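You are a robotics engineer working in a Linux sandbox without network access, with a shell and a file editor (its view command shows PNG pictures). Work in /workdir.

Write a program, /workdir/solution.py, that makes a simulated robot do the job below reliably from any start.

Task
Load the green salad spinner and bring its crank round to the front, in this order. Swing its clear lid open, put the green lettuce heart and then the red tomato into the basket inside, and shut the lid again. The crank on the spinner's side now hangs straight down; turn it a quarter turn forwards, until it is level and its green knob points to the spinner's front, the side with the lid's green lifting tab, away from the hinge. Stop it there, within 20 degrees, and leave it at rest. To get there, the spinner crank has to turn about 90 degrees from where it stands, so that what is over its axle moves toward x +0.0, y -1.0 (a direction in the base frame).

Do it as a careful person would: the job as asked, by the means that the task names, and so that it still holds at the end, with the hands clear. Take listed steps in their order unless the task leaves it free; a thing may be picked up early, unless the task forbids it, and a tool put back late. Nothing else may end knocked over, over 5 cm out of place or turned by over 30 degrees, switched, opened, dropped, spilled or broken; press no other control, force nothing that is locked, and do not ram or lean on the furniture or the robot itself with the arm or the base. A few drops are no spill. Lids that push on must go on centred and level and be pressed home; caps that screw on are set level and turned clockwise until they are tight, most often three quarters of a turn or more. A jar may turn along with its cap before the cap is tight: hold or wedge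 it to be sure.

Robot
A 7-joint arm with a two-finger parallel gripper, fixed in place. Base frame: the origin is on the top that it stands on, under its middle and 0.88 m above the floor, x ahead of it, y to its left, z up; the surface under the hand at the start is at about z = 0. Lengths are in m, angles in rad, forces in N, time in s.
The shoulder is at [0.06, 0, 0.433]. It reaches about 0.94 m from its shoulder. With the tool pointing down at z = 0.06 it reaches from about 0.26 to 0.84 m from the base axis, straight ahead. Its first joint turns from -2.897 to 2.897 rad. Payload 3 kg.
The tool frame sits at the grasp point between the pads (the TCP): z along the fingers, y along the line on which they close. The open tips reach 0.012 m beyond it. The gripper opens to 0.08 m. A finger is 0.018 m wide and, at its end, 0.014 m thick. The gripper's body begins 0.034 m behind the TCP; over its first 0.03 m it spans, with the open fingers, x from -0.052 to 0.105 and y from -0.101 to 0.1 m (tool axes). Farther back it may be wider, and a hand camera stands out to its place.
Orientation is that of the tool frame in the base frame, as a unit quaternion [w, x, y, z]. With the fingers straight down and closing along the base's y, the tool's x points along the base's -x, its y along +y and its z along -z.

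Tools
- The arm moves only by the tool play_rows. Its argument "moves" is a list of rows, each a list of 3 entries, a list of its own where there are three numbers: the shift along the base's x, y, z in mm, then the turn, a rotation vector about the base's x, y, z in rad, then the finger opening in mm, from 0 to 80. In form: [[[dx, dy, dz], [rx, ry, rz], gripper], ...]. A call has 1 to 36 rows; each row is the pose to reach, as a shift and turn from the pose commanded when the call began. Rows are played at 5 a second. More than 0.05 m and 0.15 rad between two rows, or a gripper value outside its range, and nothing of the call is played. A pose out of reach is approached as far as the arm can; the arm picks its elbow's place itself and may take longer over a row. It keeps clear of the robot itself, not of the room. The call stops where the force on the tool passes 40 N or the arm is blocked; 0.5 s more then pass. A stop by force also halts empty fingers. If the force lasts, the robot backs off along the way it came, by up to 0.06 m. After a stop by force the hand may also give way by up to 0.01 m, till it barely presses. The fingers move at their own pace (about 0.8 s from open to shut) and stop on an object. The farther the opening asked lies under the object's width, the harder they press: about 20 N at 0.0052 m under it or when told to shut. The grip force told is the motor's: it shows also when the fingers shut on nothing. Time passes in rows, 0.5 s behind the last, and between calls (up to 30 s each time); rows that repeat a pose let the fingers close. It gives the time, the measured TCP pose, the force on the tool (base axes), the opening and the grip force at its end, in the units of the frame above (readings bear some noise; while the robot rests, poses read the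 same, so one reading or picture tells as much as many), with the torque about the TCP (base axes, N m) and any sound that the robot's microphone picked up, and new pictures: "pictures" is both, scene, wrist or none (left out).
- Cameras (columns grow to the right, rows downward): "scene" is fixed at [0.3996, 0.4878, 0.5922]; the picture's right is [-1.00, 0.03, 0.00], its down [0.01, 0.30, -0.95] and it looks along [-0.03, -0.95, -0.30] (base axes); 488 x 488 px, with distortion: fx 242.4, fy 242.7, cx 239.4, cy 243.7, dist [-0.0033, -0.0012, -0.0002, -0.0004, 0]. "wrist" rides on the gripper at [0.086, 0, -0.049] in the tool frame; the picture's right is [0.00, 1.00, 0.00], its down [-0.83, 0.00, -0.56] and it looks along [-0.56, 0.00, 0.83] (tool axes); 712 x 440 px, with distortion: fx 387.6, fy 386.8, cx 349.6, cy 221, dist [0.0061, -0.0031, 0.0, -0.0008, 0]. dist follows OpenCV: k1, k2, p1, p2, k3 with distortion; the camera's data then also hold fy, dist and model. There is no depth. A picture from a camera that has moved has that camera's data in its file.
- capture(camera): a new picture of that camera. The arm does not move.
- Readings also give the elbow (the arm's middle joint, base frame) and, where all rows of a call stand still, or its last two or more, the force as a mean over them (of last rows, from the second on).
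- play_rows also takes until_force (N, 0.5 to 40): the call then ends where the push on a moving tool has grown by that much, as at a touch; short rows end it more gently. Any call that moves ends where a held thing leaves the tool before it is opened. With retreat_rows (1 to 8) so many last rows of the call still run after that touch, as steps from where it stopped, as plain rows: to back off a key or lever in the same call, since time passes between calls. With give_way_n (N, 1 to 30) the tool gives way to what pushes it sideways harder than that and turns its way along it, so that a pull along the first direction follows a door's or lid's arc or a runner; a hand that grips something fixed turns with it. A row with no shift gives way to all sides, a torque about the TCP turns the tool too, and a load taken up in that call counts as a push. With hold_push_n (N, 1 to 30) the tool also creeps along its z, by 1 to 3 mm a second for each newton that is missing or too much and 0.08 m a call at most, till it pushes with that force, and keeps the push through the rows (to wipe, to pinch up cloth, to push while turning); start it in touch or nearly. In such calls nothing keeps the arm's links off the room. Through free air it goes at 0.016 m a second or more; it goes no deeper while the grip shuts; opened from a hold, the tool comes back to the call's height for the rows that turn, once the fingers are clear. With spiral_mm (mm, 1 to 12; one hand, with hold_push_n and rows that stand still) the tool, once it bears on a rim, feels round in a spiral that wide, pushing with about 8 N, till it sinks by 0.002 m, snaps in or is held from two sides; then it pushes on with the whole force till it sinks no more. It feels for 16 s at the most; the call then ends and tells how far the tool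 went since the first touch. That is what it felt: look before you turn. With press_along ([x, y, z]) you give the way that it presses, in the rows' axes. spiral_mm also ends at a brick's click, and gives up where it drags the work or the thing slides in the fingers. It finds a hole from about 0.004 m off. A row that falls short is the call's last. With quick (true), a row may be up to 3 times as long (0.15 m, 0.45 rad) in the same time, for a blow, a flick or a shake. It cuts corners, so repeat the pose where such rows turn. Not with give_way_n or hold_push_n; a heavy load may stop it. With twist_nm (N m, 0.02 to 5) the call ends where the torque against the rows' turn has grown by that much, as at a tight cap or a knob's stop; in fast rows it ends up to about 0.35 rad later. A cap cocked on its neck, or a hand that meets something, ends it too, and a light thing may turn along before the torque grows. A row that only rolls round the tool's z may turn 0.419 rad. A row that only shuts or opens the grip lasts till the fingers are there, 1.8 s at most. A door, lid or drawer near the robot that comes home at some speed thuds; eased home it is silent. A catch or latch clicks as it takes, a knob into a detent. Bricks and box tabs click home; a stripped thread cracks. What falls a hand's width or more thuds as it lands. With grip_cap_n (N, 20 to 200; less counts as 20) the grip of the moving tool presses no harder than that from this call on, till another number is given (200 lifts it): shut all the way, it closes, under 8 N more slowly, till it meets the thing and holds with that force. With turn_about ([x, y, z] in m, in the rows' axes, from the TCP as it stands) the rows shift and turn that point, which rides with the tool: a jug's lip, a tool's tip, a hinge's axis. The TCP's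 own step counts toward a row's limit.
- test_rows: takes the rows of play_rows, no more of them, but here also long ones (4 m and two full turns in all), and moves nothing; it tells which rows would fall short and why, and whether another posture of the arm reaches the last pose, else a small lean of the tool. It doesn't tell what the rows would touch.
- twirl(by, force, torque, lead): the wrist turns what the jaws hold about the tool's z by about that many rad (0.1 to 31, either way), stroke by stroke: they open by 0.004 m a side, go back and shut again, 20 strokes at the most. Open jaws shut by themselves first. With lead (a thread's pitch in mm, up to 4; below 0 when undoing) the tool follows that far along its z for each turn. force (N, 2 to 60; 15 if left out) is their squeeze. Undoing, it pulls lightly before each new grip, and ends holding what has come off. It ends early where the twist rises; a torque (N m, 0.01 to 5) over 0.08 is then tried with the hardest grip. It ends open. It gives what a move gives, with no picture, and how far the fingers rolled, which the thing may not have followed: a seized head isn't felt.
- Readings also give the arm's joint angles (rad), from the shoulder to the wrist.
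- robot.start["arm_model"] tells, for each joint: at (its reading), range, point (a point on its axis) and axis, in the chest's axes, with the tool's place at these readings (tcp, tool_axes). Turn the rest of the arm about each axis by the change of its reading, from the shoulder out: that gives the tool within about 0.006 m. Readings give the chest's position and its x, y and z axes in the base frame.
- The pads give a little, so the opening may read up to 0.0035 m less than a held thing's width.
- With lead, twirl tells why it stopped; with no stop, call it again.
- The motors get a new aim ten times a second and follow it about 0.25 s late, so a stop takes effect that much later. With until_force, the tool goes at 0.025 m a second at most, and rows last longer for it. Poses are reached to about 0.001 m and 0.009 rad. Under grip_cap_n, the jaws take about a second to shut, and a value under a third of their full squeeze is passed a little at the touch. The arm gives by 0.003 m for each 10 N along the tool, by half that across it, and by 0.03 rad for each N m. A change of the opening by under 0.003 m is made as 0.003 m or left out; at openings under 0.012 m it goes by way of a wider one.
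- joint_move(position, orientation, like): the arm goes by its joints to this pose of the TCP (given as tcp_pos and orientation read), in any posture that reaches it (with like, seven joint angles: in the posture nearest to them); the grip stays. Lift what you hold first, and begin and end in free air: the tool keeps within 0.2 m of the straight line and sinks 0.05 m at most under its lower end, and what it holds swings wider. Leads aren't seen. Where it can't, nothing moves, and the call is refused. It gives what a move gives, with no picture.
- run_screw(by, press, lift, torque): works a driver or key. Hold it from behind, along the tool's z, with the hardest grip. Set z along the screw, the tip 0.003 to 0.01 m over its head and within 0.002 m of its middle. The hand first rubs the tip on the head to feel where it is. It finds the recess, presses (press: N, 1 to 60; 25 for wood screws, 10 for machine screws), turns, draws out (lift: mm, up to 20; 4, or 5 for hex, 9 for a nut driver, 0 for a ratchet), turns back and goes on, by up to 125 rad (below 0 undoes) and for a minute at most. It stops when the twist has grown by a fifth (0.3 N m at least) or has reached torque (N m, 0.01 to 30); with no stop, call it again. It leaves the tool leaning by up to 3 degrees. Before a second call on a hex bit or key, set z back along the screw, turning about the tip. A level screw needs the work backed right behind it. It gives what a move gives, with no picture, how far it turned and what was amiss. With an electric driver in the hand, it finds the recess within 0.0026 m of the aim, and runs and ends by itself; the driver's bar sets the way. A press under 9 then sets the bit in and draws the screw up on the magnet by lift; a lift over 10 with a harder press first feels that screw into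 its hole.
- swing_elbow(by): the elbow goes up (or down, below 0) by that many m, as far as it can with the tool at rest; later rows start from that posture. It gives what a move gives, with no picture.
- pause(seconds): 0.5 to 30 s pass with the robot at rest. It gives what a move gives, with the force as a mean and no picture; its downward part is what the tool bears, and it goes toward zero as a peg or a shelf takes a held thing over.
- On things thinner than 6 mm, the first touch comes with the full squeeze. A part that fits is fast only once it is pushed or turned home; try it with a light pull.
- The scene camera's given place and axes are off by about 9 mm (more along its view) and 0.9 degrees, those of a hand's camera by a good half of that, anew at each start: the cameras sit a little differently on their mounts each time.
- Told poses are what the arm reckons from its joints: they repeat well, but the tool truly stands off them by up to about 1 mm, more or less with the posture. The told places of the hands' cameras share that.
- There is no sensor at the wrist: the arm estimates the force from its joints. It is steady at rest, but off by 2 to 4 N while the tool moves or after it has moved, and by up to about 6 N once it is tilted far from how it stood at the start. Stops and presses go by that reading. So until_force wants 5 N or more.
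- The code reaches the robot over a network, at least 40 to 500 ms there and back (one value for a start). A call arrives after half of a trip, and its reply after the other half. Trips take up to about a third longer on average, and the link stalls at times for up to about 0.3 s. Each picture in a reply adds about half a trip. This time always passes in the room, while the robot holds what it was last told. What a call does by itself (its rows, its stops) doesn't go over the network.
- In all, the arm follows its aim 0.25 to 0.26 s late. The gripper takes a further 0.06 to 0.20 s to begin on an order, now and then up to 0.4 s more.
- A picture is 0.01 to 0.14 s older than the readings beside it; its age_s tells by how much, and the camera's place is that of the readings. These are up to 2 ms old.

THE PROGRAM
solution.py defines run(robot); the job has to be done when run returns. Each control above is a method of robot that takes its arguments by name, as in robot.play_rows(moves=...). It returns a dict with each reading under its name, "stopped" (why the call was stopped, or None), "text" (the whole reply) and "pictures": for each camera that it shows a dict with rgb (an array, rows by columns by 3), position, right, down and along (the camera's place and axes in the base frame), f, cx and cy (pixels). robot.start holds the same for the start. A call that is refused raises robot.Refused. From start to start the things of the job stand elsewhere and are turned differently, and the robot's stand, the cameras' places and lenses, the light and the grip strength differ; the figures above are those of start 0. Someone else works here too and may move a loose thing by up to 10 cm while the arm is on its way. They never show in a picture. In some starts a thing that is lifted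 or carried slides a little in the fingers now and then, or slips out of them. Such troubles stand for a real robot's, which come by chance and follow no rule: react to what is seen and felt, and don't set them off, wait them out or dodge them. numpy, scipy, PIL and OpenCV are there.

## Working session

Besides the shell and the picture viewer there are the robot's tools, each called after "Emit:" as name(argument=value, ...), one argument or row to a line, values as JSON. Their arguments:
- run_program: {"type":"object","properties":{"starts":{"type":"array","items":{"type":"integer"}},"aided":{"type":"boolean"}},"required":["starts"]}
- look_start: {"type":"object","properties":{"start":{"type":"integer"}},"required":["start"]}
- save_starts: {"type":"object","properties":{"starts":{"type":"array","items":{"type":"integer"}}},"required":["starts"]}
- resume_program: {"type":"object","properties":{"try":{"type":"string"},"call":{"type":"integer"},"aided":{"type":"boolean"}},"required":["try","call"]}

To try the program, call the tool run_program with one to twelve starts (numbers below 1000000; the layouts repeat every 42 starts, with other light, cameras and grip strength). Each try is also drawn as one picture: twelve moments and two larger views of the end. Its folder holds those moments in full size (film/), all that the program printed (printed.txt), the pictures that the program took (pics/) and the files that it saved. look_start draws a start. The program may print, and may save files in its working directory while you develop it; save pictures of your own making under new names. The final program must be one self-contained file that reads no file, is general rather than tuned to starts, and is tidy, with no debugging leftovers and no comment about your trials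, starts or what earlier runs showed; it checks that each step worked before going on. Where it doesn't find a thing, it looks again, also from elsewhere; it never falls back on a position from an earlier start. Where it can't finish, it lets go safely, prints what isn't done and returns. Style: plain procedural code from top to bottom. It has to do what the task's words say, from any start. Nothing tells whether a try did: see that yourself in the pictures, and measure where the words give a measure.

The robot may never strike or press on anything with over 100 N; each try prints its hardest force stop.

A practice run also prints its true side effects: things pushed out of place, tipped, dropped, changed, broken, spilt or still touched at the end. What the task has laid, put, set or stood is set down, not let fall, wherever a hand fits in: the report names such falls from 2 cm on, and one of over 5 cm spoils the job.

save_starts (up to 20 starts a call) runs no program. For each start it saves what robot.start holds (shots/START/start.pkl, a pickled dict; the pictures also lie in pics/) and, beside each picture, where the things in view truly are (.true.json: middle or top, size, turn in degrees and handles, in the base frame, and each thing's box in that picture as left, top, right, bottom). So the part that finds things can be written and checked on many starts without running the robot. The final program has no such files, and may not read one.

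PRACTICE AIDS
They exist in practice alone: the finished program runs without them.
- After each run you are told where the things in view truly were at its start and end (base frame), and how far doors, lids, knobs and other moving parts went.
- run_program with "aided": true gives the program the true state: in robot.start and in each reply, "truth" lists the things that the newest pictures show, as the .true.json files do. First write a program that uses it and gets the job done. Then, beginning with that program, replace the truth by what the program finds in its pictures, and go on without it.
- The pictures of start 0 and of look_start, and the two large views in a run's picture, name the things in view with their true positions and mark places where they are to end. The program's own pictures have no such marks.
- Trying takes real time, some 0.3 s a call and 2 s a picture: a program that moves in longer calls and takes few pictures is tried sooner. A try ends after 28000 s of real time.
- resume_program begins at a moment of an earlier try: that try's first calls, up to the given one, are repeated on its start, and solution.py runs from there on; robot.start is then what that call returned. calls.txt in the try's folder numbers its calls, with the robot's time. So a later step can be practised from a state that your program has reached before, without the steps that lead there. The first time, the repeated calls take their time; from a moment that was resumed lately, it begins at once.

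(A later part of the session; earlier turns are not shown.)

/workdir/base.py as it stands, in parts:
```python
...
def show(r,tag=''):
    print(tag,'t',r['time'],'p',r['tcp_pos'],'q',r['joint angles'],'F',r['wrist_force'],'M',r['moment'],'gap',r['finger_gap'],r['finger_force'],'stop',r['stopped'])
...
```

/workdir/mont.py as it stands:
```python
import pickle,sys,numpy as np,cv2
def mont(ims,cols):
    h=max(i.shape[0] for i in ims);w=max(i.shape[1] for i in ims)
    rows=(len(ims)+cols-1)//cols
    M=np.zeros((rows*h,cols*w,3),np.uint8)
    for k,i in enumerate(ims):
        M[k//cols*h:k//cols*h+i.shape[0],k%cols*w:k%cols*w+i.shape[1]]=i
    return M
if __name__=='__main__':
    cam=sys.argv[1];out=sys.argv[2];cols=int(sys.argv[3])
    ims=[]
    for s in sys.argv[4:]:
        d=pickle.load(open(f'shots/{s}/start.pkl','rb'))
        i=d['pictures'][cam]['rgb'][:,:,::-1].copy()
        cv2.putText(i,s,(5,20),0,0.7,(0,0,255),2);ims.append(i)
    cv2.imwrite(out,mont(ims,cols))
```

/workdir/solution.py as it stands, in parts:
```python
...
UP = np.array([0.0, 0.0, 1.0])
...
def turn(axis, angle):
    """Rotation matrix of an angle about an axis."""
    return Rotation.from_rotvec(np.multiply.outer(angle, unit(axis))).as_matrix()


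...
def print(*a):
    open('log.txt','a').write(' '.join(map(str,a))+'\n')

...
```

```bash
cd /workdir && cat src/40_steps.py
```

```text
# ---------------------------------------------------------------- measuring the spinner

def photograph(job, camera="wrist"):
    return develop(job["robot"].capture(camera=camera)["pictures"][camera])


def spinner_state(job):
    return np.append(job["place"], (job["lid"], job["crank"]))


def measure(job, pictures, needed, place=0.002, lid=0.001, crank=0.05):
    """Update what is known of the spinner, within the doubts given, if every picture shows the needed edges."""
    doubt = np.concatenate([(place, place, 5 * place, lid, crank), job["mount doubt"]])
    x, counts = fit_spinner(pictures, np.append(spinner_state(job), job["mount error"]), doubt)
    if not np.all(counts >= needed):
        return False
    job["place"], job["lid"], job["crank"], job["mount error"] = x[:3], x[3], x[4], x[5:]
    return True


def survey(job, lids):
    """Look at the whole spinner and find it near its last place, its lid at one of some angles.

    Returns the picture that showed it, or None.
    """
    near = lattice(np.arange(-0.12, 0.121, 0.015), np.arange(-0.12, 0.121, 0.015), np.arange(-0.4, 0.41, 0.1))
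    views = [(0, -0.7, -1), (0.4, -0.6, -1), (-0.4, -0.6, -1), (0, -0.35, -1), (0.7, -0.7, -1), (-0.7, -0.7, -1)]
    for first in (0, 2, 4):
        rise = np.sin(job["lid"])
        target = from_spinner(job["place"], (-0.03, 0, 0.12 + 0.12 * rise))
        view_from(job, target, views[first:] + views[:first], 0.42 + 0.05 * rise)
        picture = photograph(job)
        seen = corrected(picture, job["mount error"])
        matches = [search_spinner(seen, job["place"] + near, lid, job["crank"]) + (lid,) for lid in lids]
        place, score, lid = max(matches, key=lambda match: match[1])
        found = dict(job, place=place, lid=lid)
        if score > 4 and measure(found, [picture], (15, 0, 8, 0), 0.01, 0.001 if len(lids) == 1 else 0.05):
            job.update(found)
            return picture
    return None


def resurvey(job):
    return survey(job, np.radians(np.arange(0, 101, 4))) is not None


def spot_spinner(job):
    """A rough place of the spinner, from the scene camera or else from the hand camera as it turns."""
    places = lattice(np.arange(-0.9, 0.9, 0.025), np.arange(-0.9, 0.9, 0.025), np.radians(np.arange(0, 360, 15)))
    distance = np.linalg.norm(places[:, :2], axis=1)
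    facing = places[:, 0] * np.sin(places[:, 2]) > places[:, 1] * np.cos(places[:, 2])
    places = places[facing & (distance > 0.3) & (distance < 0.9)]
    tcp, tool = job["aim"]
    for camera, spin in (("scene", 0), ("wrist", 0), ("wrist", 0.8), ("scene", 0), ("wrist", -0.8)):
        follow(job, [(tcp, turn(UP, spin) @ tool)])
        job["place"], score = search_spinner(photograph(job, camera), places, 0, 0)
        if score > 4:
            return True
    return False


def find_spinner(job):
    """Find the spinner; three views of it also tell how the hand camera sits on its mount."""
    if not spot_spinner(job):
        return False
    front = turn(UP, job["place"][2])[:, 1]
    job["kitchen"] = job["place"] + 0.07 * front      # a margin while the place is rough
    follow(job, [(job["aim"][0] + 0.08 * front, job["aim"][1])], step=0.02)
    for _ in range(3):
        pictures = [survey(job, [0.0])]
        if pictures[0] is None:
            return False
        job["kitchen"] = job["place"]
        for target, directions, distance in (((-0.04, 0, 0.12), [(0.25, -0.1, -1), (0, -0.1, -1)], 0.34),
                                             ((0, 0.12, LID_TOP), [(0, -0.15, -1), (0, 0.3, -1)], 0.18)):
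            if view_from(job, from_spinner(job["place"], target), directions, distance, turned=True):
                pictures.append(photograph(job))
        if len(pictures) == 3 and measure(job, pictures, (25, 0, 0, 0), place=0.02):
            job["kitchen"], job["mount doubt"] = job["place"], np.zeros(6)
            return True
    return False


def measure_lid(job):
    """Measure the lid from close to its tab."""
    return measure(job, [photograph(job)], (22, 0, 0, 0), lid=0.05)


def measure_crank(job):
    """Measure the crank from above and from the front."""
    pictures = []
    for directions in ([(0, -0.1, -1), (0.15, -0.2, -1), (0.3, -0.1, -1)],
                       [(0, -0.8, -1), (0.15, -0.8, -1), (0, -0.55, -1), (0.3, -0.6, -1)]):
        if view_from(job, from_spinner(job["place"], AXLE), directions, 0.27):
            pictures.append(photograph(job))
    if len(pictures) < 2:
        return False
    angles = np.radians(np.arange(-90, 270, 2))
    knobs = from_spinner(job["place"], [knob_at(angle) for angle in angles])
    green = [values_at(cv2.GaussianBlur(picture["green"], (0, 0), 6),
                       project(corrected(picture, job["mount error"]), knobs)[None], -1)[0] for picture in pictures]
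    job["crank"] = angles[np.argmax(np.sum(green, 0))]
    return measure(job, pictures, (0, 0, 10, 15), crank=0.3)


# ---------------------------------------------------------------- lid and crank

def work_handle(job, way_in, arc, way_out, width, force):
    """Go in, grip a handle, take it along an arc, let go and draw back. Returns where the tool let go of it."""
    reached = arc[0][0]
    if follow(job, way_in) and follow(job, arc[:1], step=0.004, until_force=8):
        set_fingers(job, 0.0)
        if abs(job["gap"] - width) < 0.006:
            follow(job, arc[1:], step=0.005, until_force=force)
            reached = job["pose"][0]
        set_fingers(job, min(width + 0.025, 0.08))
    follow(job, [(job["aim"][0] + way_out[0] - arc[-1][0], job["aim"][1])])
    return reached


def lid_stroke(job, end, hand):
    """Poses that take the tab by its two ends and swing the lid to an angle."""
    arc = [spinner_pose(job["place"], on_lid(TAB_GRIP, a), hand) for a in np.linspace(job["lid"], end, 9)]
    return [backed(arc[0], 0.045)] + arc + [backed(arc[-1], 0.045)]


def lid_options(job, goal):
    """Strokes toward an angle that are short, so that the tab hardly turns in the pads."""
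    left = goal - job["lid"]
    options = []
    for extra in (0, 1):
        end = job["lid"] + left / (np.ceil(abs(left) / np.radians(36)) + extra)
        liked = np.radians(30) + 0.55 * max(end, job["lid"])
        for pitch, side in lattice(np.radians(np.arange(-5, 106, 5)), (1, -1)):
            hand = hand_down(-side * np.pi / 2, side * pitch)
            cost = abs(pitch - liked) + 1.5 * extra + 0.3 * (side < 0)
            options.append((cost, lid_stroke(job, end, hand), (end, hand)))
    return options


def swing_lid(job, goal, tolerance):
    """Swing the lid to an angle, with a look before and after each stroke."""
    for _ in range(12):
        option = begin_best(job, lid_options(job, goal), lid=None)
        if option is None:
            return False
        seen = measure_lid(job)
        end, hand = option[2]
        shutting = end < 0.001
        poses = lid_stroke(job, end - 0.012 * shutting, hand)
        if seen and np.linalg.norm(poses[0][0] - option[1][0][0]) < 0.012:
            tab = work_handle(job, poses[:1], poses[1:-1], poses[-1], TAB_WIDTH, 9 if shutting else 20)
            _, ahead, above = to_spinner(job["place"], tab) - HINGE
            job["lid"] = np.arctan2(above, ahead)
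            seen = measure_lid(job)
        if not seen and not resurvey(job):
            return False
        if abs(goal - job["lid"]) < tolerance:
            return True
    return False


def open_lid(job):
    return swing_lid(job, LID_OPEN, np.radians(5))


def shut_lid(job):
    return swing_lid(job, 0.0, np.radians(1))


def crank_stroke(job, end, hand, roll):
    """Poses that take the knob from above and turn with it to an angle."""
    arc = [spinner_pose(job["place"], knob_at(a) + 0.004 * UP, turn(ACROSS, roll + a - job["crank"]) @ hand)
           for a in np.linspace(job["crank"], end, 7)]
    return [raised(arc[0], 0.25), raised(arc[0], 0.14)] + arc + [raised(arc[-1], 0.25)]


def turn_crank(job):
    """Turn the crank until it is seen to stand level, pointing to the front."""
    for _ in range(8):
        if not measure_crank(job):
            if not resurvey(job):
                return False
            continue
        left = np.pi / 2 - job["crank"]
        if abs(left) < np.radians(7):
            return True
        end = job["crank"] + left / np.ceil(abs(left) / np.radians(55))
        options = [(abs(shift), crank_stroke(job, end, hand_down(np.pi, -tilt), shift + (job["crank"] - end) / 2), None)
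                   for tilt, shift in np.radians(lattice((9, 12, 15, 18, 21), (-10, 0, 10)))]
        option = begin_best(job, options, KNOB_WIDTH + 0.025)
        if option is None:
            return False
        set_fingers(job, KNOB_WIDTH + 0.025)
        work_handle(job, option[1][:2], option[1][2:-1], option[1][-1], KNOB_WIDTH, 20)
        set_fingers(job, 0.08)
    return False


# ---------------------------------------------------------------- lettuce and tomato

def look_for(job, item, spot):
    """The sighting of an item outside the spinner that is nearest to a spot, and the picture; or None."""
    picture = corrected(photograph(job), job["mount error"])
    height = item["waist"] + ground_height(job, spot)
    found = [blob for blob in sightings(picture, item, spinner_state(job), height)
             if np.linalg.norm(blob[0][:2] - job["place"][:2]) > LID_RADIUS]
    return min(found, key=lambda blob: np.linalg.norm(blob[0] - spot)) + (picture,) if found else None


def find_item(job, item):
    """Find an item and measure it from straight above: where it last was, where the scene camera has it, or all over."""
    above = [(0, 0, -1), (0, 0.3, -1), (0.3, 0, -1), (-0.3, 0, -1), (0, -0.3, -1), (0.4, 0.4, -1), (-0.4, 0.4, -1)]
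    spots = [item["middle"]] if "middle" in item else []
    spots += [blob[0] for blob in sightings(photograph(job, "scene"), item, spinner_state(job), item["waist"])
              if to_spinner(job["kitchen"], blob[0])[1] > -0.2][:3]
    spots += list(from_spinner(job["kitchen"], lattice((0, 0.28, -0.28, 0.55, -0.55), (0.28, 0.5, 0.08), (0,))))
    for spot in spots:
        for _ in range(3):
            found = view_from(job, spot, above, 0.34) and look_for(job, item, spot)
            if not found:
                break
            centred = np.linalg.norm(found[0][:2] - spot[:2]) < 0.04
            spot = found[0]
            if centred:
                item["middle"], item["heading"] = found[:2]
                item["fruit"] = fruit_round(found[2], item)
                return True
    return False


def grasp_poses(job, item, heading, pitch, offset):
    """Poses that go down to an item: high above it, two on the way in, and the grip."""
    hand = hand_down(heading, pitch)
    grip = item["middle"] - offset * np.array([np.cos(heading), np.sin(heading), 0])
    balls = hand_balls(0.08)
    points = grip + balls[:, :3] @ hand.T
    rise = np.max(ground_height(job, points, 0.008) + 0.003 + balls[:, 3] - points[:, 2])
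    grip = (grip + max(rise, 0.003 if item["length"] == item["width"] else 0) * UP, hand)
    return [raised(backed(grip, 0.085), 0.2), backed(grip, 0.085), backed(grip, 0.05), grip]


def grasp_options(job, item):
    """Grips across the item's width; a long item is best taken aslant, so that it reaches deep into the basket."""
    if item["length"] == item["width"]:
        choices = [(pitch, heading, pitch, 0.0) for heading, pitch
                   in np.radians(lattice(np.arange(0, 360, 20), (0, 15, 30, 40, 48)))]
    else:
        choices = [(2 * abs(pitch - 0.7) + 6 * abs(skew) + 40 * offset, item["heading"] + half + skew, pitch, offset)
                   for half, skew, pitch, offset in lattice((0, np.pi), (-0.4, -0.2, 0, 0.2, 0.4),
                                                            np.radians([0, 20, 33, 40, 46]), (0, 0.008, 0.015, 0.021))]
    options = []
    for cost, heading, pitch, offset in choices:
        poses = grasp_poses(job, item, heading, pitch, offset)
        cost += sum(np.linalg.norm(turn_between(hand, poses[-1][1])) < 0.2 for hand in item["failed"])
        options.append((cost, poses, None))
    return options


def tighten(job):
    """Close the fingers by small steps until they hold firmly."""
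    while job["reply"]["finger_force"] < 5.5 and job["opening"] > 0.026:
        set_fingers(job, job["opening"] - 0.0035)


def pick(job, item):
    """Take a found item with a gentle grip and lift it, looking on the way in whether it still lies there."""
    option = begin_best(job, grasp_options(job, item), fruit=item["fruit"])
    if option is None:
        return False
    poses, shift = option[1], np.zeros(3)
    for pose in poses[:3]:
        found = follow(job, [pose], step=0.015) and look_for(job, item, item["middle"])
        if not found or np.linalg.norm(found[0][:2] - item["middle"][:2]) > 0.012:
            break
        shift = (found[0] - item["middle"]) * (1, 1, 0)
    else:
        item["poses"] = poses = [(position + shift, hand) for position, hand in poses]
        follow(job, poses[2:], step=0.003, until_force=8)
        if np.linalg.norm(job["pose"][0] - poses[-1][0]) < 0.005:
            set_fingers(job, item["width"] - 0.0085)      # shutting fully would crush it
            tighten(job)
        if not holding(job):
            set_fingers(job, 0.08)
        if not (follow(job, poses[1:2], step=0.012) and holding(job)):
            item["failed"].append(poses[-1][1])
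    follow(job, [raised(job["aim"], 0.22)], step=0.02)
    return holding(job)


def basket_poses(job, heading, side):
    """The hand is wider than the basket: it goes in leaning, off the middle, with one end dipping inside."""
    hand = hand_down(heading, 0, -side * np.radians(20))
    spot = turn(UP, heading) @ (-0.008, -side * 0.035, 0)
    return [spinner_pose(job["place"], spot + height * UP, hand) for height in (0.26, 0.22, 0.095)]


def put_in(job):
    """Lower what the hand holds into the basket, beside what lies there, and let go."""
    options = []
    for heading, side in lattice(np.radians(np.arange(0, 360, 20)), (-1, 1)):
        poses = basket_poses(job, heading, side)
        crowding = sum(max(0.08 - np.linalg.norm(poses[-1][0][:2] - other[:2]), 0) for other in job["inside"])
        options.append((60 * crowding, poses, None))
    option = begin_best(job, options, job["gap"], held=0.055, rim=BASKET_FLOOR)
    if option is None or not holding(job):
        return
    poses = option[1]
    tighten(job)
    if follow(job, poses[1:2], step=0.015) and follow(job, [raised(poses[2], 0.14)], step=0.005, until_force=8):
        follow(job, poses[2:], step=0.002, until_force=6)
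    if job["pose"][0][2] < 0.135:
        set_fingers(job, min(job["gap"] + 0.012, 0.08))
    follow(job, poses[:1], step=0.012)


def put_back(job, item):
    """Set a held item down where it was taken from."""
    poses = item["poses"]
    if begin_best(job, [(0, [raised(poses[0], 0.22)] + poses[1:], None)], job["gap"], held=0.055):
        follow(job, poses[1:3], step=0.015)
        follow(job, poses[3:], step=0.002, until_force=6)
        set_fingers(job, 0.08)
        follow(job, poses[1::-1], step=0.015)


def in_basket(job, item):
    """Look into the basket, from a second side if need be, and tell whether the item lies in it."""
    for directions in ([(0, -0.25, -1), (0, -0.05, -1), (0.25, -0.2, -1)], [(-0.3, -0.2, -1), (0.3, -0.2, -1)]):
        view_from(job, from_spinner(job["place"], (0, 0, 0.08)), directions, 0.33)
        picture = corrected(photograph(job), job["mount error"])
        for middle, _ in sightings(picture, item, spinner_state(job), BASKET_FLOOR + item["waist"]):
            if np.linalg.norm(middle[:2] - job["place"][:2]) < 0.085:
                job["inside"].append(middle)
                return True
    return False


def load(job, item):
    """Bring an item into the basket, taking it anew where it was moved, missed or lost."""
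    item = dict(item, failed=[])
    for _ in range(8):
        if not find_item(job, item):
            return in_basket(job, item)
        carried = pick(job, item)
        if carried:
            put_in(job)
        if holding(job):
            put_back(job, item)
            if holding(job) or not resurvey(job):
                return False
        set_fingers(job, 0.08)
        if carried and in_basket(job, item):
            return True
    return False


def load_lettuce(job):
    return load(job, LETTUCE)


def load_tomato(job):
    return load(job, TOMATO)


# ---------------------------------------------------------------- the job

def begin(robot):
    """What the steps share: the robot, its newest readings and what is known of the room."""
    job = {"robot": robot, "arm": read_arm(robot.start), "opening": 0.08, "lid": 0.0, "crank": 0.0,
           "rim": LID_TOP, "fruit": None, "inside": [], "mount error": np.zeros(6),
           "mount doubt": np.array([0.005, 0.005, 0.01, 0.01, 0.01, 0.01])}
    note(job, robot.start)
    job["aim"] = tcp, tool = job["pose"]
    camera = robot.start["pictures"]["wrist"]
    job["mount"] = (np.array(camera["position"]) - tcp) @ tool, unit(np.array(camera["along"]) @ tool)
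    return job


def run(robot):
    job = begin(robot)
    steps = [("find the spinner", find_spinner), ("open the lid", open_lid),
             ("put the lettuce heart in", load_lettuce), ("put the tomato in", load_tomato),
             ("shut the lid", shut_lid), ("turn the crank to the front", turn_crank)]
    for number, (_, step) in enumerate(steps):
        if not step(job):
            set_fingers(job, 0.08)
            print("Not done:", ", ".join(name for name, _ in steps[number:]))
            return
    print("Done: lettuce heart and tomato in, lid shut, crank %.0f degrees from hanging." % np.degrees(job["crank"]))
```

```bash
cd /workdir && cat dbg.py && cat mock.py && cat offl.py && cat vis.py && cat shotsheet.py && ls runs && cat shots/0/pics/*scene.true.json | head -c 3000
```

```text
# ---- development only
import time as _time
def _wrap(robot):
    class W:
        start=robot.start;Refused=robot.Refused
        def __getattr__(s,n):
            f=getattr(robot,n)
            def g(**k):
                s.n=s.__dict__.get('n',0)+1
                try:r=f(**k)
                except robot.Refused as e:
                    print('#%d'%s.n,n,'REFUSED',e);raise
                if n=='test_rows':print('#%d'%s.n,n,r['text'][:200])
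                elif n!='capture':
                    x=''
                    if 'like' in k:x='dlike %.2f'%np.abs(np.array(k['like'])-r['joint angles']).max()
                    odd={a:b for a,b in r.items() if a not in('stopped','text','time','tcp_pos','orientation','wrist_force','moment','finger_gap','finger_force','joint angles','elbow',"joints allow a turn about the tool's z of",'chest position','chest axes','truth','pictures')}
                    open('log.txt','a').write(' '.join(map(str,('#%d'%s.n,n[:5],'t',r['time'],'p',r['tcp_pos'],'q',np.round(r['joint angles'],2).tolist(),'F',r['wrist_force'],'gap',r['finger_gap'],r['finger_force'],x,(r['stopped'] or '')[:80],{a:str(b)[:80] for a,b in odd.items() if not a.startswith('stopped') and a!='mean force'} or '')))+'\n')
                return r
            return g
    return W()
def _true(job,name):
    t=job['reply'].get('truth') or job['robot'].start['truth']
    t=t['things'] if isinstance(t,dict) else t
    return [x for x in t if x['name']==name][0]
def _trueplace(job):
    L=_true(job,'spinner lid');a=np.array(L['axis']);yaw=np.arctan2(a[1],a[0])
    o=np.array(L['pivot'])+turn(UP,yaw)@[0,0.125,0];return np.array([o[0],o[1],yaw])
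def _job(robot):
    robot=_wrap(robot);job=dict(robot=robot,arm=read_arm(robot.start),lid=0.0,opening=0.08,place=None);note(job,robot.start);job['aim']=job['pose'];return job

def print(*a):
    open('log.txt','a').write(' '.join(map(str,a))+'\n')
"""kinematic mock for planning checks: python mock.py solutionfile starts..."""
import sys,os,copy,time,runpy,numpy as np,dev
from scipy.spatial.transform import Rotation
def make(S,s):
    st=dev.start(s);T=copy.deepcopy(dev.truth(s));arm=S['read_arm'](st);o,F=dev.sframe(s);place=np.array([o[0],o[1],np.arctan2(F[1,0],F[0,0])])
    T['spinner lid']['axis']=F[:,0].tolist()
    T.setdefault('spinner crank',{'name':'spinner crank','now':90.0})
    T.setdefault('lettuce heart',{'name':'lettuce heart','centre':(o+F@[-0.097,0.3,0.024]).tolist(),'yaw':np.degrees(place[2])+5})
    class R:
        class Refused(Exception):pass
        start=dict(st,truth=list(T.values()));q=np.array(st['joint angles']);gap=0.08;held=None;t=0;short=0;way=0
        def pose(s):
            p,r,_,_=S['forward'](arm,s.q[None]);return p[0],r[0]
        def rep(s,stop=None):
            p,r=s.pose();x,y,z,w=Rotation.from_matrix(r).as_quat()
            if s.held=='lid':
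                l=S['to_spinner'](place,p)-S['HINGE'];T['spinner lid']['now']=max(0,np.degrees(np.arctan2(l[2],l[1])))
            elif s.held=='crank':
                l=S['to_spinner'](place,p-[0,0,0.004])-S['AXLE'];T['spinner crank']['now']=90+np.degrees(np.arctan2(l[1],-l[2]))
            elif s.held:T[s.held]['centre']=p.tolist()
            return {'stopped':stop,'text':'','time':round(s.t,1),'tcp_pos':p.round(4).tolist(),'orientation':[w,x,y,z],'wrist_force':[0,0,0],'finger_gap':s.gap,'finger_force':9*bool(s.held),'joint angles':s.q.tolist(),'truth':list(T.values()),'pictures':{'wrist':None,'scene':None}}
        def capture(s,camera):return s.rep()
        def play_rows(s,moves,**k):
            p0,r0=s.pose()
            for d,w,g in moves:
                q,e=S['settle'](arm,s.q[None],(p0+np.array(d)/1000,Rotation.from_rotvec(w).as_matrix()@r0),6);s.q=q[0];s.t+=0.2
                if e[0]>0.003:s.short+=1;break
                if s.held and g/1000>s.gap:s.held=None
                if not s.held:
                    p=s.pose()[0];s.gap=g/1000
                    for n,c,w in(('lid',S['from_spinner'](place,S['on_lid'](S['TAB_GRIP'],np.radians(T['spinner lid']['now']))),0.06),('crank',S['from_spinner'](place,S['knob_at'](np.radians(T['spinner crank']['now']-90))),0.024),('tomato',T['tomato']['centre'],0.06),('lettuce heart',T['lettuce heart']['centre'],0.05)):
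                        if np.linalg.norm(p-c)<0.025 and g/1000<w:s.held=n;s.gap=w
            s.t+=0.6;return s.rep()
        def joint_move(s,position,orientation,like):
            w,x,y,z=orientation;s.way+=np.abs(np.array(like)-s.q).max();q,e=S['settle'](arm,np.array([like]),(np.array(position),Rotation.from_quat([x,y,z,w]).as_matrix()),6);s.q=q[0];s.t+=1.8;return s.rep()
    return R()
if __name__=='__main__':
    S=runpy.run_path(sys.argv[1])
    for s in map(int,sys.argv[2:]):
        d=f'/tmp/mock/{s}';os.makedirs(d,exist_ok=True);os.chdir(d);open('log.txt','w');r=make(S,s);t=time.time();S['run'](r)
        L=[l.strip() for l in open('log.txt') if l.split()[0] in('OPEN','PUT','PICK','SHUT','TURN','view')]
        print(s,'cpu %.0f sim %.0f way %.1f short %d'%(time.time()-t,r.t,r.way,r.short),[l for l in L if l!='view True'],flush=True)
import glob,time,dev
exec(open('/workdir/src/10_model.py').read())
np.set_printoptions(precision=2,suppress=True,linewidth=200)
def mkjob(s):
    st=dev.start(s);o,R=dev.sframe(s)
    return dict(arm=read_arm(st),joints=np.array(st['joint angles']),place=np.array([o[0],o[1],np.arctan2(R[1,0],R[0,0])]),lid=0.0)
LAY=[0,1,9,10,17,27,39]
from offl import *
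from mont import mont
import pickle,sys
exec(open('/workdir/src/30_seeing.py').read())
np.set_printoptions(precision=3)
def shots(run,tags=None):
    out=[]
    for f in sorted(glob.glob('/workdir/runs/%s/shot_*.pkl'%run)):
        d=pickle.load(open(f,'rb'))
        if tags and d['tag'] not in tags:continue
        T=d['truth'];L=T['spinner lid'];a=np.array(L['axis']);yaw=np.arctan2(a[1],a[0]);o=np.array(L['pivot'])+turn(UP,yaw)@[0,0.125,0]
        d['state']=np.array([o[0],o[1],yaw,np.radians(L['now']),np.radians(T.get('spinner crank',{'now':90})['now']-90)]);d['p']=develop(d['pic']);d['name']=f.split('shot_')[1][:-4];out.append(d)
    return out
def crop(p,x,k,size=260,reach=0.002):
    p=corrected(p,x[5:]);px=project(p,green_parts(x)[k]);c=(px.min(0)+px.max(0))/2;z=min(8,0.72*size/np.ptp(px,axis=0).max())
    M=np.float32([[z,0,size/2-z*c[0]],[0,z,size/2-z*c[1]]]);im=cv2.warpAffine(p['rgb'][:,:,::-1],M,(size,size),flags=cv2.INTER_CUBIC)
    h=cv2.convexHull(np.float32(px@M[:,:2].T+M[:,2]));cv2.polylines(im,[np.int32(h*16)],True,(255,0,255),1,cv2.LINE_AA,4)
    for s in find_edges(p,x,reach).get(k,[[]]*3)[2]:cv2.circle(im,tuple(np.int32((M[:,:2]@s+M[:,2])*16).tolist()),20,(255,255,0),-1,cv2.LINE_AA,4)
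    return im
def err(x,t):
    e=x[:5]-t[:5];e[2]=(e[2]+np.pi)%(2*np.pi)-np.pi;return '%5.1f %5.1f yaw %5.2f lid %5.2f crank %5.1f'%(e[0]*1000,e[1]*1000,*np.degrees(e[2:]))
CAL=np.array([0.02,0.02,0.1,0.001,0.05,0.005,0.005,0.005,0.01,0.01,0.01])
LET={'name':'lettuce heart','length':0.081,'width':0.05};TOM={'name':'tomato','length':0.06,'width':0.06}
import sys,pickle,glob,cv2,numpy as np
from mont import mont
run=sys.argv[1];out=sys.argv[2];cols=int(sys.argv[3]);sc=float(sys.argv[4]);ims=[]
for k in sys.argv[5:]:
    f=glob.glob('runs/%s/shot_%02d_*.pkl'%(run,int(k)))[0];d=pickle.load(open(f,'rb'))
    i=cv2.resize(d['pic']['rgb'][:,:,::-1],None,fx=sc,fy=sc,interpolation=cv2.INTER_AREA);cv2.putText(i,f.split('/')[-1][5:-4],(4,14),0,0.5,(0,0,255),1);ims.append(i)
cv2.imwrite(out,mont(ims,cols))
004_start0
005_start0
006_start0
007_start0
008_start0
009_start0
010_start0
011_start0
012_start0
013_start0
014_start0
015_start0
016_start0
016_start1
016_start10
016_start17
017_start0
018_start0
{"time_s": 0.0, "things": [{"name": "spinner lid", "centre": [0.28, -0.477, 0.168], "handles": [[0.28, -0.346, 0.166]], "moves": "turns", "axis": [1.0, 0.0, 0.0], "pivot": [0.28, -0.605, 0.165], "now": -0.0, "shut_open": [0.0, 100.0], "box": [229, 262, 285, 289]}, {"name": "lettuce heart", "centre": [0.183, -0.18, 0.024], "size": [0.081, 0.05, 0.034], "yaw": -175.0, "tilt": 8, "foot_top_z": [0.001, 0.047], "box": [283, 341, 305, 357]}, {"name": "tomato", "centre": [0.544, -0.093, 0.024], "size": [0.06, 0.06, 0.05], "yaw": 118.0, "tilt": 6, "foot_top_z": [-0.006, 0.053], "box": [170, 360, 190, 382]}, {"name": "spinner crank", "centre": [0.08, -0.48, 0.042], "handles": [[0.07, -0.48, 0.032]], "moves": "turns", "axis": [1.0, 0.0, 0.0], "pivot": [0.11, -0.48, 0.074], "now": 90.0, "shut_open":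 [0.0, 360.0], "box": [295, 290, 306, 303]}, {"name": "vanilla bottle", "centre": [-0.113, -0.516, 0.735], "size": [0.04, 0.039, 0.11], "yaw": 175.0, "tilt": 0, "foot_top_z": [0.68, 0.79], "box": [359, 142, 366, 148]}, {"name": "pumpkin can", "centre": [-0.007, -0.535, 0.735], "size": [0.074, 0.074, 0.11], "yaw": -175.0, "tilt": 0, "foot_top_z": [0.68, 0.79], "box": [321, 116, 345, 148]}, {"name": "sprinkles jar", "centre": [-0.197, -0.516, 0.73], "size": [0.044, 0.044, 0.1], "yaw": -180.0, "tilt": 0, "foot_top_z": [0.68, 0.78], "box": [376, 120, 391, 148]}, {"name": "pumpkin can", "centre": [0.109, -0.534, 0.735], "size": [0.074, 0.074, 0.11], "yaw": -176.0, "tilt": 0, "foot_top_z": [0.68, 0.79], "box": [293, 115, 315, 147]}, {"name": "cocoa can", "centre": [0.23, -0.535, 0.74], "size": [0.08, 0.08, 0.12], "yaw": -179.0, "tilt": 0, "foot_top_z": [0.68, 0.8], "box": [262, 111, 285, 147]}, {"name": "pumpkin", "centre": [-0.064, -0.545, 1.033], "size": [0.1, 0.1, 0.068], "yaw": -177.0, "tilt": 6, "foot_top_z": [0.992, 1.073], "box": [343, 30, 372, 48]}, {"name": "baking powder can", "centre": [0.339, -0.529, 0.725], "size": [0.066, 0.066, 0.09], "yaw": 177.0, "tilt": 0, "foot_top_z": [0.68, 0.77], "box": [236, 120, 254, 146]}]}
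```

```bash
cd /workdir
cat > dbg2.py <<'EOF'


# ---- development only
import time as _time, pickle as _pickle, builtins as _b, traceback as _tb
_T = {}
_N = [0, 0]
def _log(*a):
    open('log.txt', 'a').write(' '.join(map(str, a)) + '\n')
def _keep(r):
    t = r.get('truth')
    if t:
        for x in (t['things'] if isinstance(t, dict) else t):
            if x['name'] in ('spinner lid', 'spinner crank', 'lettuce heart', 'tomato'):
                _T[x['name']] = x
def _wrap(robot):
    _keep(robot.start)
    class W:
        start = robot.start; Refused = robot.Refused
        def __getattr__(s, n):
            f = getattr(robot, n)
            def g(**k):
                _N[0] += 1
                try: r = f(**k)
                except robot.Refused as e:
                    _log('#%d' % _N[0], n, 'REFUSED', e); raise
                _keep(r)
                if n == 'capture':
                    _N[1] += 1
                    _pickle.dump({'pic': r['pictures'][k['camera']], 'truth': dict(_T), 'tag': k['camera']}, open('shot_%02d_%s.pkl' % (_N[1], k['camera']), 'wb'))
                    _log('#%d' % _N[0], 'capture', k['camera'], 'shot', _N[1])
                else:
                    x = 'dlike %.2f' % np.abs(np.array(k['like']) - r['joint angles']).max() if 'like' in k else 'rows %d' % len(k.get('moves', []))
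                    odd = {a: b for a, b in r.items() if a not in ('stopped', 'text', 'time', 'tcp_pos', 'orientation', 'wrist_force', 'moment', 'finger_gap', 'finger_force', 'joint angles', 'elbow', "joints allow a turn about the tool's z of", 'chest position', 'chest axes', 'truth', 'pictures')}
                    _log('#%d' % _N[0], n[:5], 't', r['time'], 'p', r['tcp_pos'], 'q', np.round(r['joint angles'], 2).tolist(), 'F', r['wrist_force'], 'gap', r['finger_gap'], r['finger_force'], x, ('STOP ' + r['stopped'][:80]) if r['stopped'] else '', {a: str(b)[:80] for a, b in odd.items() if not a.startswith('stopped') and a != 'mean force'} or '')
                return r
            return g
    return W()
def _err(job):
    if 'place' not in job: return ''
    s = 'est %s lid %.1f crank %.1f' % (np.round(job['place'], 4).tolist(), np.degrees(job['lid']), np.degrees(job['crank']))
    if 'spinner lid' not in _T: return s
    L = _T['spinner lid']; a = np.array(L['axis']); yaw = np.arctan2(a[1], a[0]); o = np.array(L['pivot']) + turn(UP, yaw) @ [0, 0.125, 0]
    e = job['place'] - [o[0], o[1], yaw]
    return s + ' ERR %.1f %.1f yaw %.1f lid %.1f crank %.1f' % (1000 * e[0], 1000 * e[1], np.degrees((e[2] + np.pi) % (2 * np.pi) - np.pi), np.degrees(job['lid']) - L['now'], np.degrees(job['crank']) + 90 - _T.get('spinner crank', {'now': 90})['now'])
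def _short(r):
    if isinstance(r, dict): return 'dict'
    if isinstance(r, np.ndarray): return str(np.round(r, 3).tolist()) if r.size < 16 else 'arr'
    if isinstance(r, (tuple, list)): return '(' + ','.join(_short(x) for x in r[:4]) + ')'
    if isinstance(r, float): return '%.3f' % r
    return str(r)[:40]
def _trace(name, show):
    f = globals()[name]
    def g(*a, **k):
        t = _time.process_time(); r = f(*a, **k)
        _log('>>', name, show(r, *a, **k), 'cpu %.1f' % (_time.process_time() - t))
        return r
    globals()[name] = g
def _item(r, job, item, *a):
    t = _T.get(item['name'], {})
    return '%s %s est %s hd %.0f true %s yaw %s tilt %s' % (_short(r), item['name'], _short(item.get('middle')), np.degrees(item.get('heading', 0)), t.get('centre'), t.get('yaw'), t.get('tilt'))
for _n in ('measure', 'survey', 'spot_spinner', 'find_spinner', 'open_lid', 'shut_lid', 'turn_crank', 'load_lettuce', 'load_tomato', 'put_in', 'work_handle', 'measure_crank'):
    if _n in globals(): _trace(_n, lambda r, job, *a, **k: _short(r) + ' ' + _err(job))
for _n in ('find_item', 'pick', 'in_basket', 'put_back', 'look_for'):
    if _n in globals(): _trace(_n, _item)
_trace('fit_spinner', lambda r, *a: str(r[1].tolist()) + ' ' + str(np.round(r[0][5:] * 1000, 1).tolist()))
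_trace('search_spinner', lambda r, p, pl, lid, c: '%s %.0f' % (_short(r), np.degrees(lid))) if False else None
_trace('best_option', lambda r, job, o, *a: 'none of %d' % len(o) if r[0] is None else 'cost %.2f q %s' % (r[0][0], _short(r[1])))
_trace('plan_route', lambda r, *a: 'NO ROUTE' if r is None else len(r))
_run = run
def run(robot):
    try:
        _run(_wrap(robot))
    except Exception:
        _log(_tb.format_exc()); raise
    _b.print('calls', _N, 'cpu %.0f' % _time.process_time())
EOF
cat > build.sh <<'EOF'
#!/bin/bash
cd /workdir
if [ "$1" = final ]; then cat src/*.py > solution.py; else cat src/*.py dbg2.py $1 > solution.py; fi
python3 -m pyflakes solution.py 2>/dev/null; python3 -c "import runpy;runpy.run_path('solution.py')"
EOF
chmod +x build.sh && ./build.sh && echo ok
```

```text
ok
```

Emit:
run_program(
  starts=[0],
  aided=true,
)

```text
start 0: the program ran to its end; ended at 333 s after 176 calls; force stops 0; side effects: none; picture: runs/019_start0/film.png
truly, at the start (base frame, m): spinner lid middle [0.28, -0.477, 0.168], turned to -0.0 degrees (shut 0.0, open 100.0); lettuce heart middle [0.183, -0.18, 0.024], turned -175.0 degrees; tomato middle [0.544, -0.093, 0.024], turned 118.0 degrees; spinner crank middle [0.08, -0.48, 0.042], turned to 90.0 degrees (shut 0.0, open 360.0); vanilla bottle middle [-0.113, -0.516, 0.735], turned 175.0 degrees; pumpkin can middle [-0.007, -0.535, 0.735], turned -175.0 degrees; sprinkles jar middle [-0.197, -0.516, 0.73], turned -180.0 degrees; pumpkin can middle [0.109, -0.534, 0.735], turned -176.0 degrees; cocoa can middle [0.23, -0.535, 0.74], turned -179.0 degrees; pumpkin middle [-0.064, -0.545, 1.033], turned -177.0 degrees; baking powder can middle [0.339, -0.529, 0.725],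 turned 177.0 degrees
truly, at the end (base frame, m): spinner lid middle [0.278, -0.476, 0.168], turned to -0.0 degrees (shut 0.0, open 100.0); lettuce heart middle [0.226, -0.488, 0.065], turned -67.0 degrees; tomato middle [0.332, -0.474, 0.073], turned 7.0 degrees; spinner crank middle [0.079, -0.444, 0.074], turned to 179.1 degrees (shut 0.0, open 360.0); spinner basket middle [0.278, -0.479, 0.085], turned to 895.3 degrees (shut 0.0, open 360.0); salad spinner middle [0.252, -0.489, 0.085], turned 179.0 degrees; side plate middle [0.0, -0.23, 0.011], turned 180.0 degrees; hand coffee mill middle [-0.12, -0.52, 0.095], turned 180.0 degrees; coffee mill drawer middle [-0.12, -0.491, 0.035], slid to 0.0 (shut 0.0, open 0.085); orange half middle [0.265, -0.238, 0.024], turned 180.0 degrees; chopping board middle [0.3, -0.218, 0.004], turned 180.0 degrees; coffee mill crank middle [-0.219, -0.562, 0.104], turned to 0.7 degrees (shut 0.0, open 360.0); orange half middle [0.345, -0.198, 0.024], turned 180.0 degrees; orange half middle [0.425, -0.238, 0.024], turned 180.0 degrees
truly, parts that move: spinner lid turns from 0 (shut) to 100 (open) degrees: -0 at the start, -0 to 97.2 on the way, -0 at the end; spinner crank turns from 0 (shut) to 360 (open) degrees: 90 at the start, 89.8 to 179.1 on the way, 179.1 at the end; citrus press lever turns from -75 (shut) to 6 (open) degrees: -74.9 at the start, -74.9 to -74.9 on the way, -74.9 at the end; spinner basket turns from 0 (shut) to 360 (open) degrees: 450 at the start, 449 to 895.3 on the way, 895.3 at the end; coffee mill drawer slides from 0 (shut) to 85 (open) mm: 0 at the start, 0 to 0 on the way, 0 at the end; baking bench third drawer slides from 0 (shut) to 360 (open) mm: 0 at the start, 0 to 0 on the way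, 0 at the end; baking bench second drawer slides from 0 (shut) to 360 (open) mm: 0 at the start, 0 to 0 on the way, 0 at the end; waffle iron dial turns from 0 (shut) to 60 (open) degrees: 0 at the start, 0 to 0 on the way, 0 at the end
Done: lettuce heart and tomato in, lid shut, crank 89 degrees from hanging.
calls [176, 34] cpu 27
```

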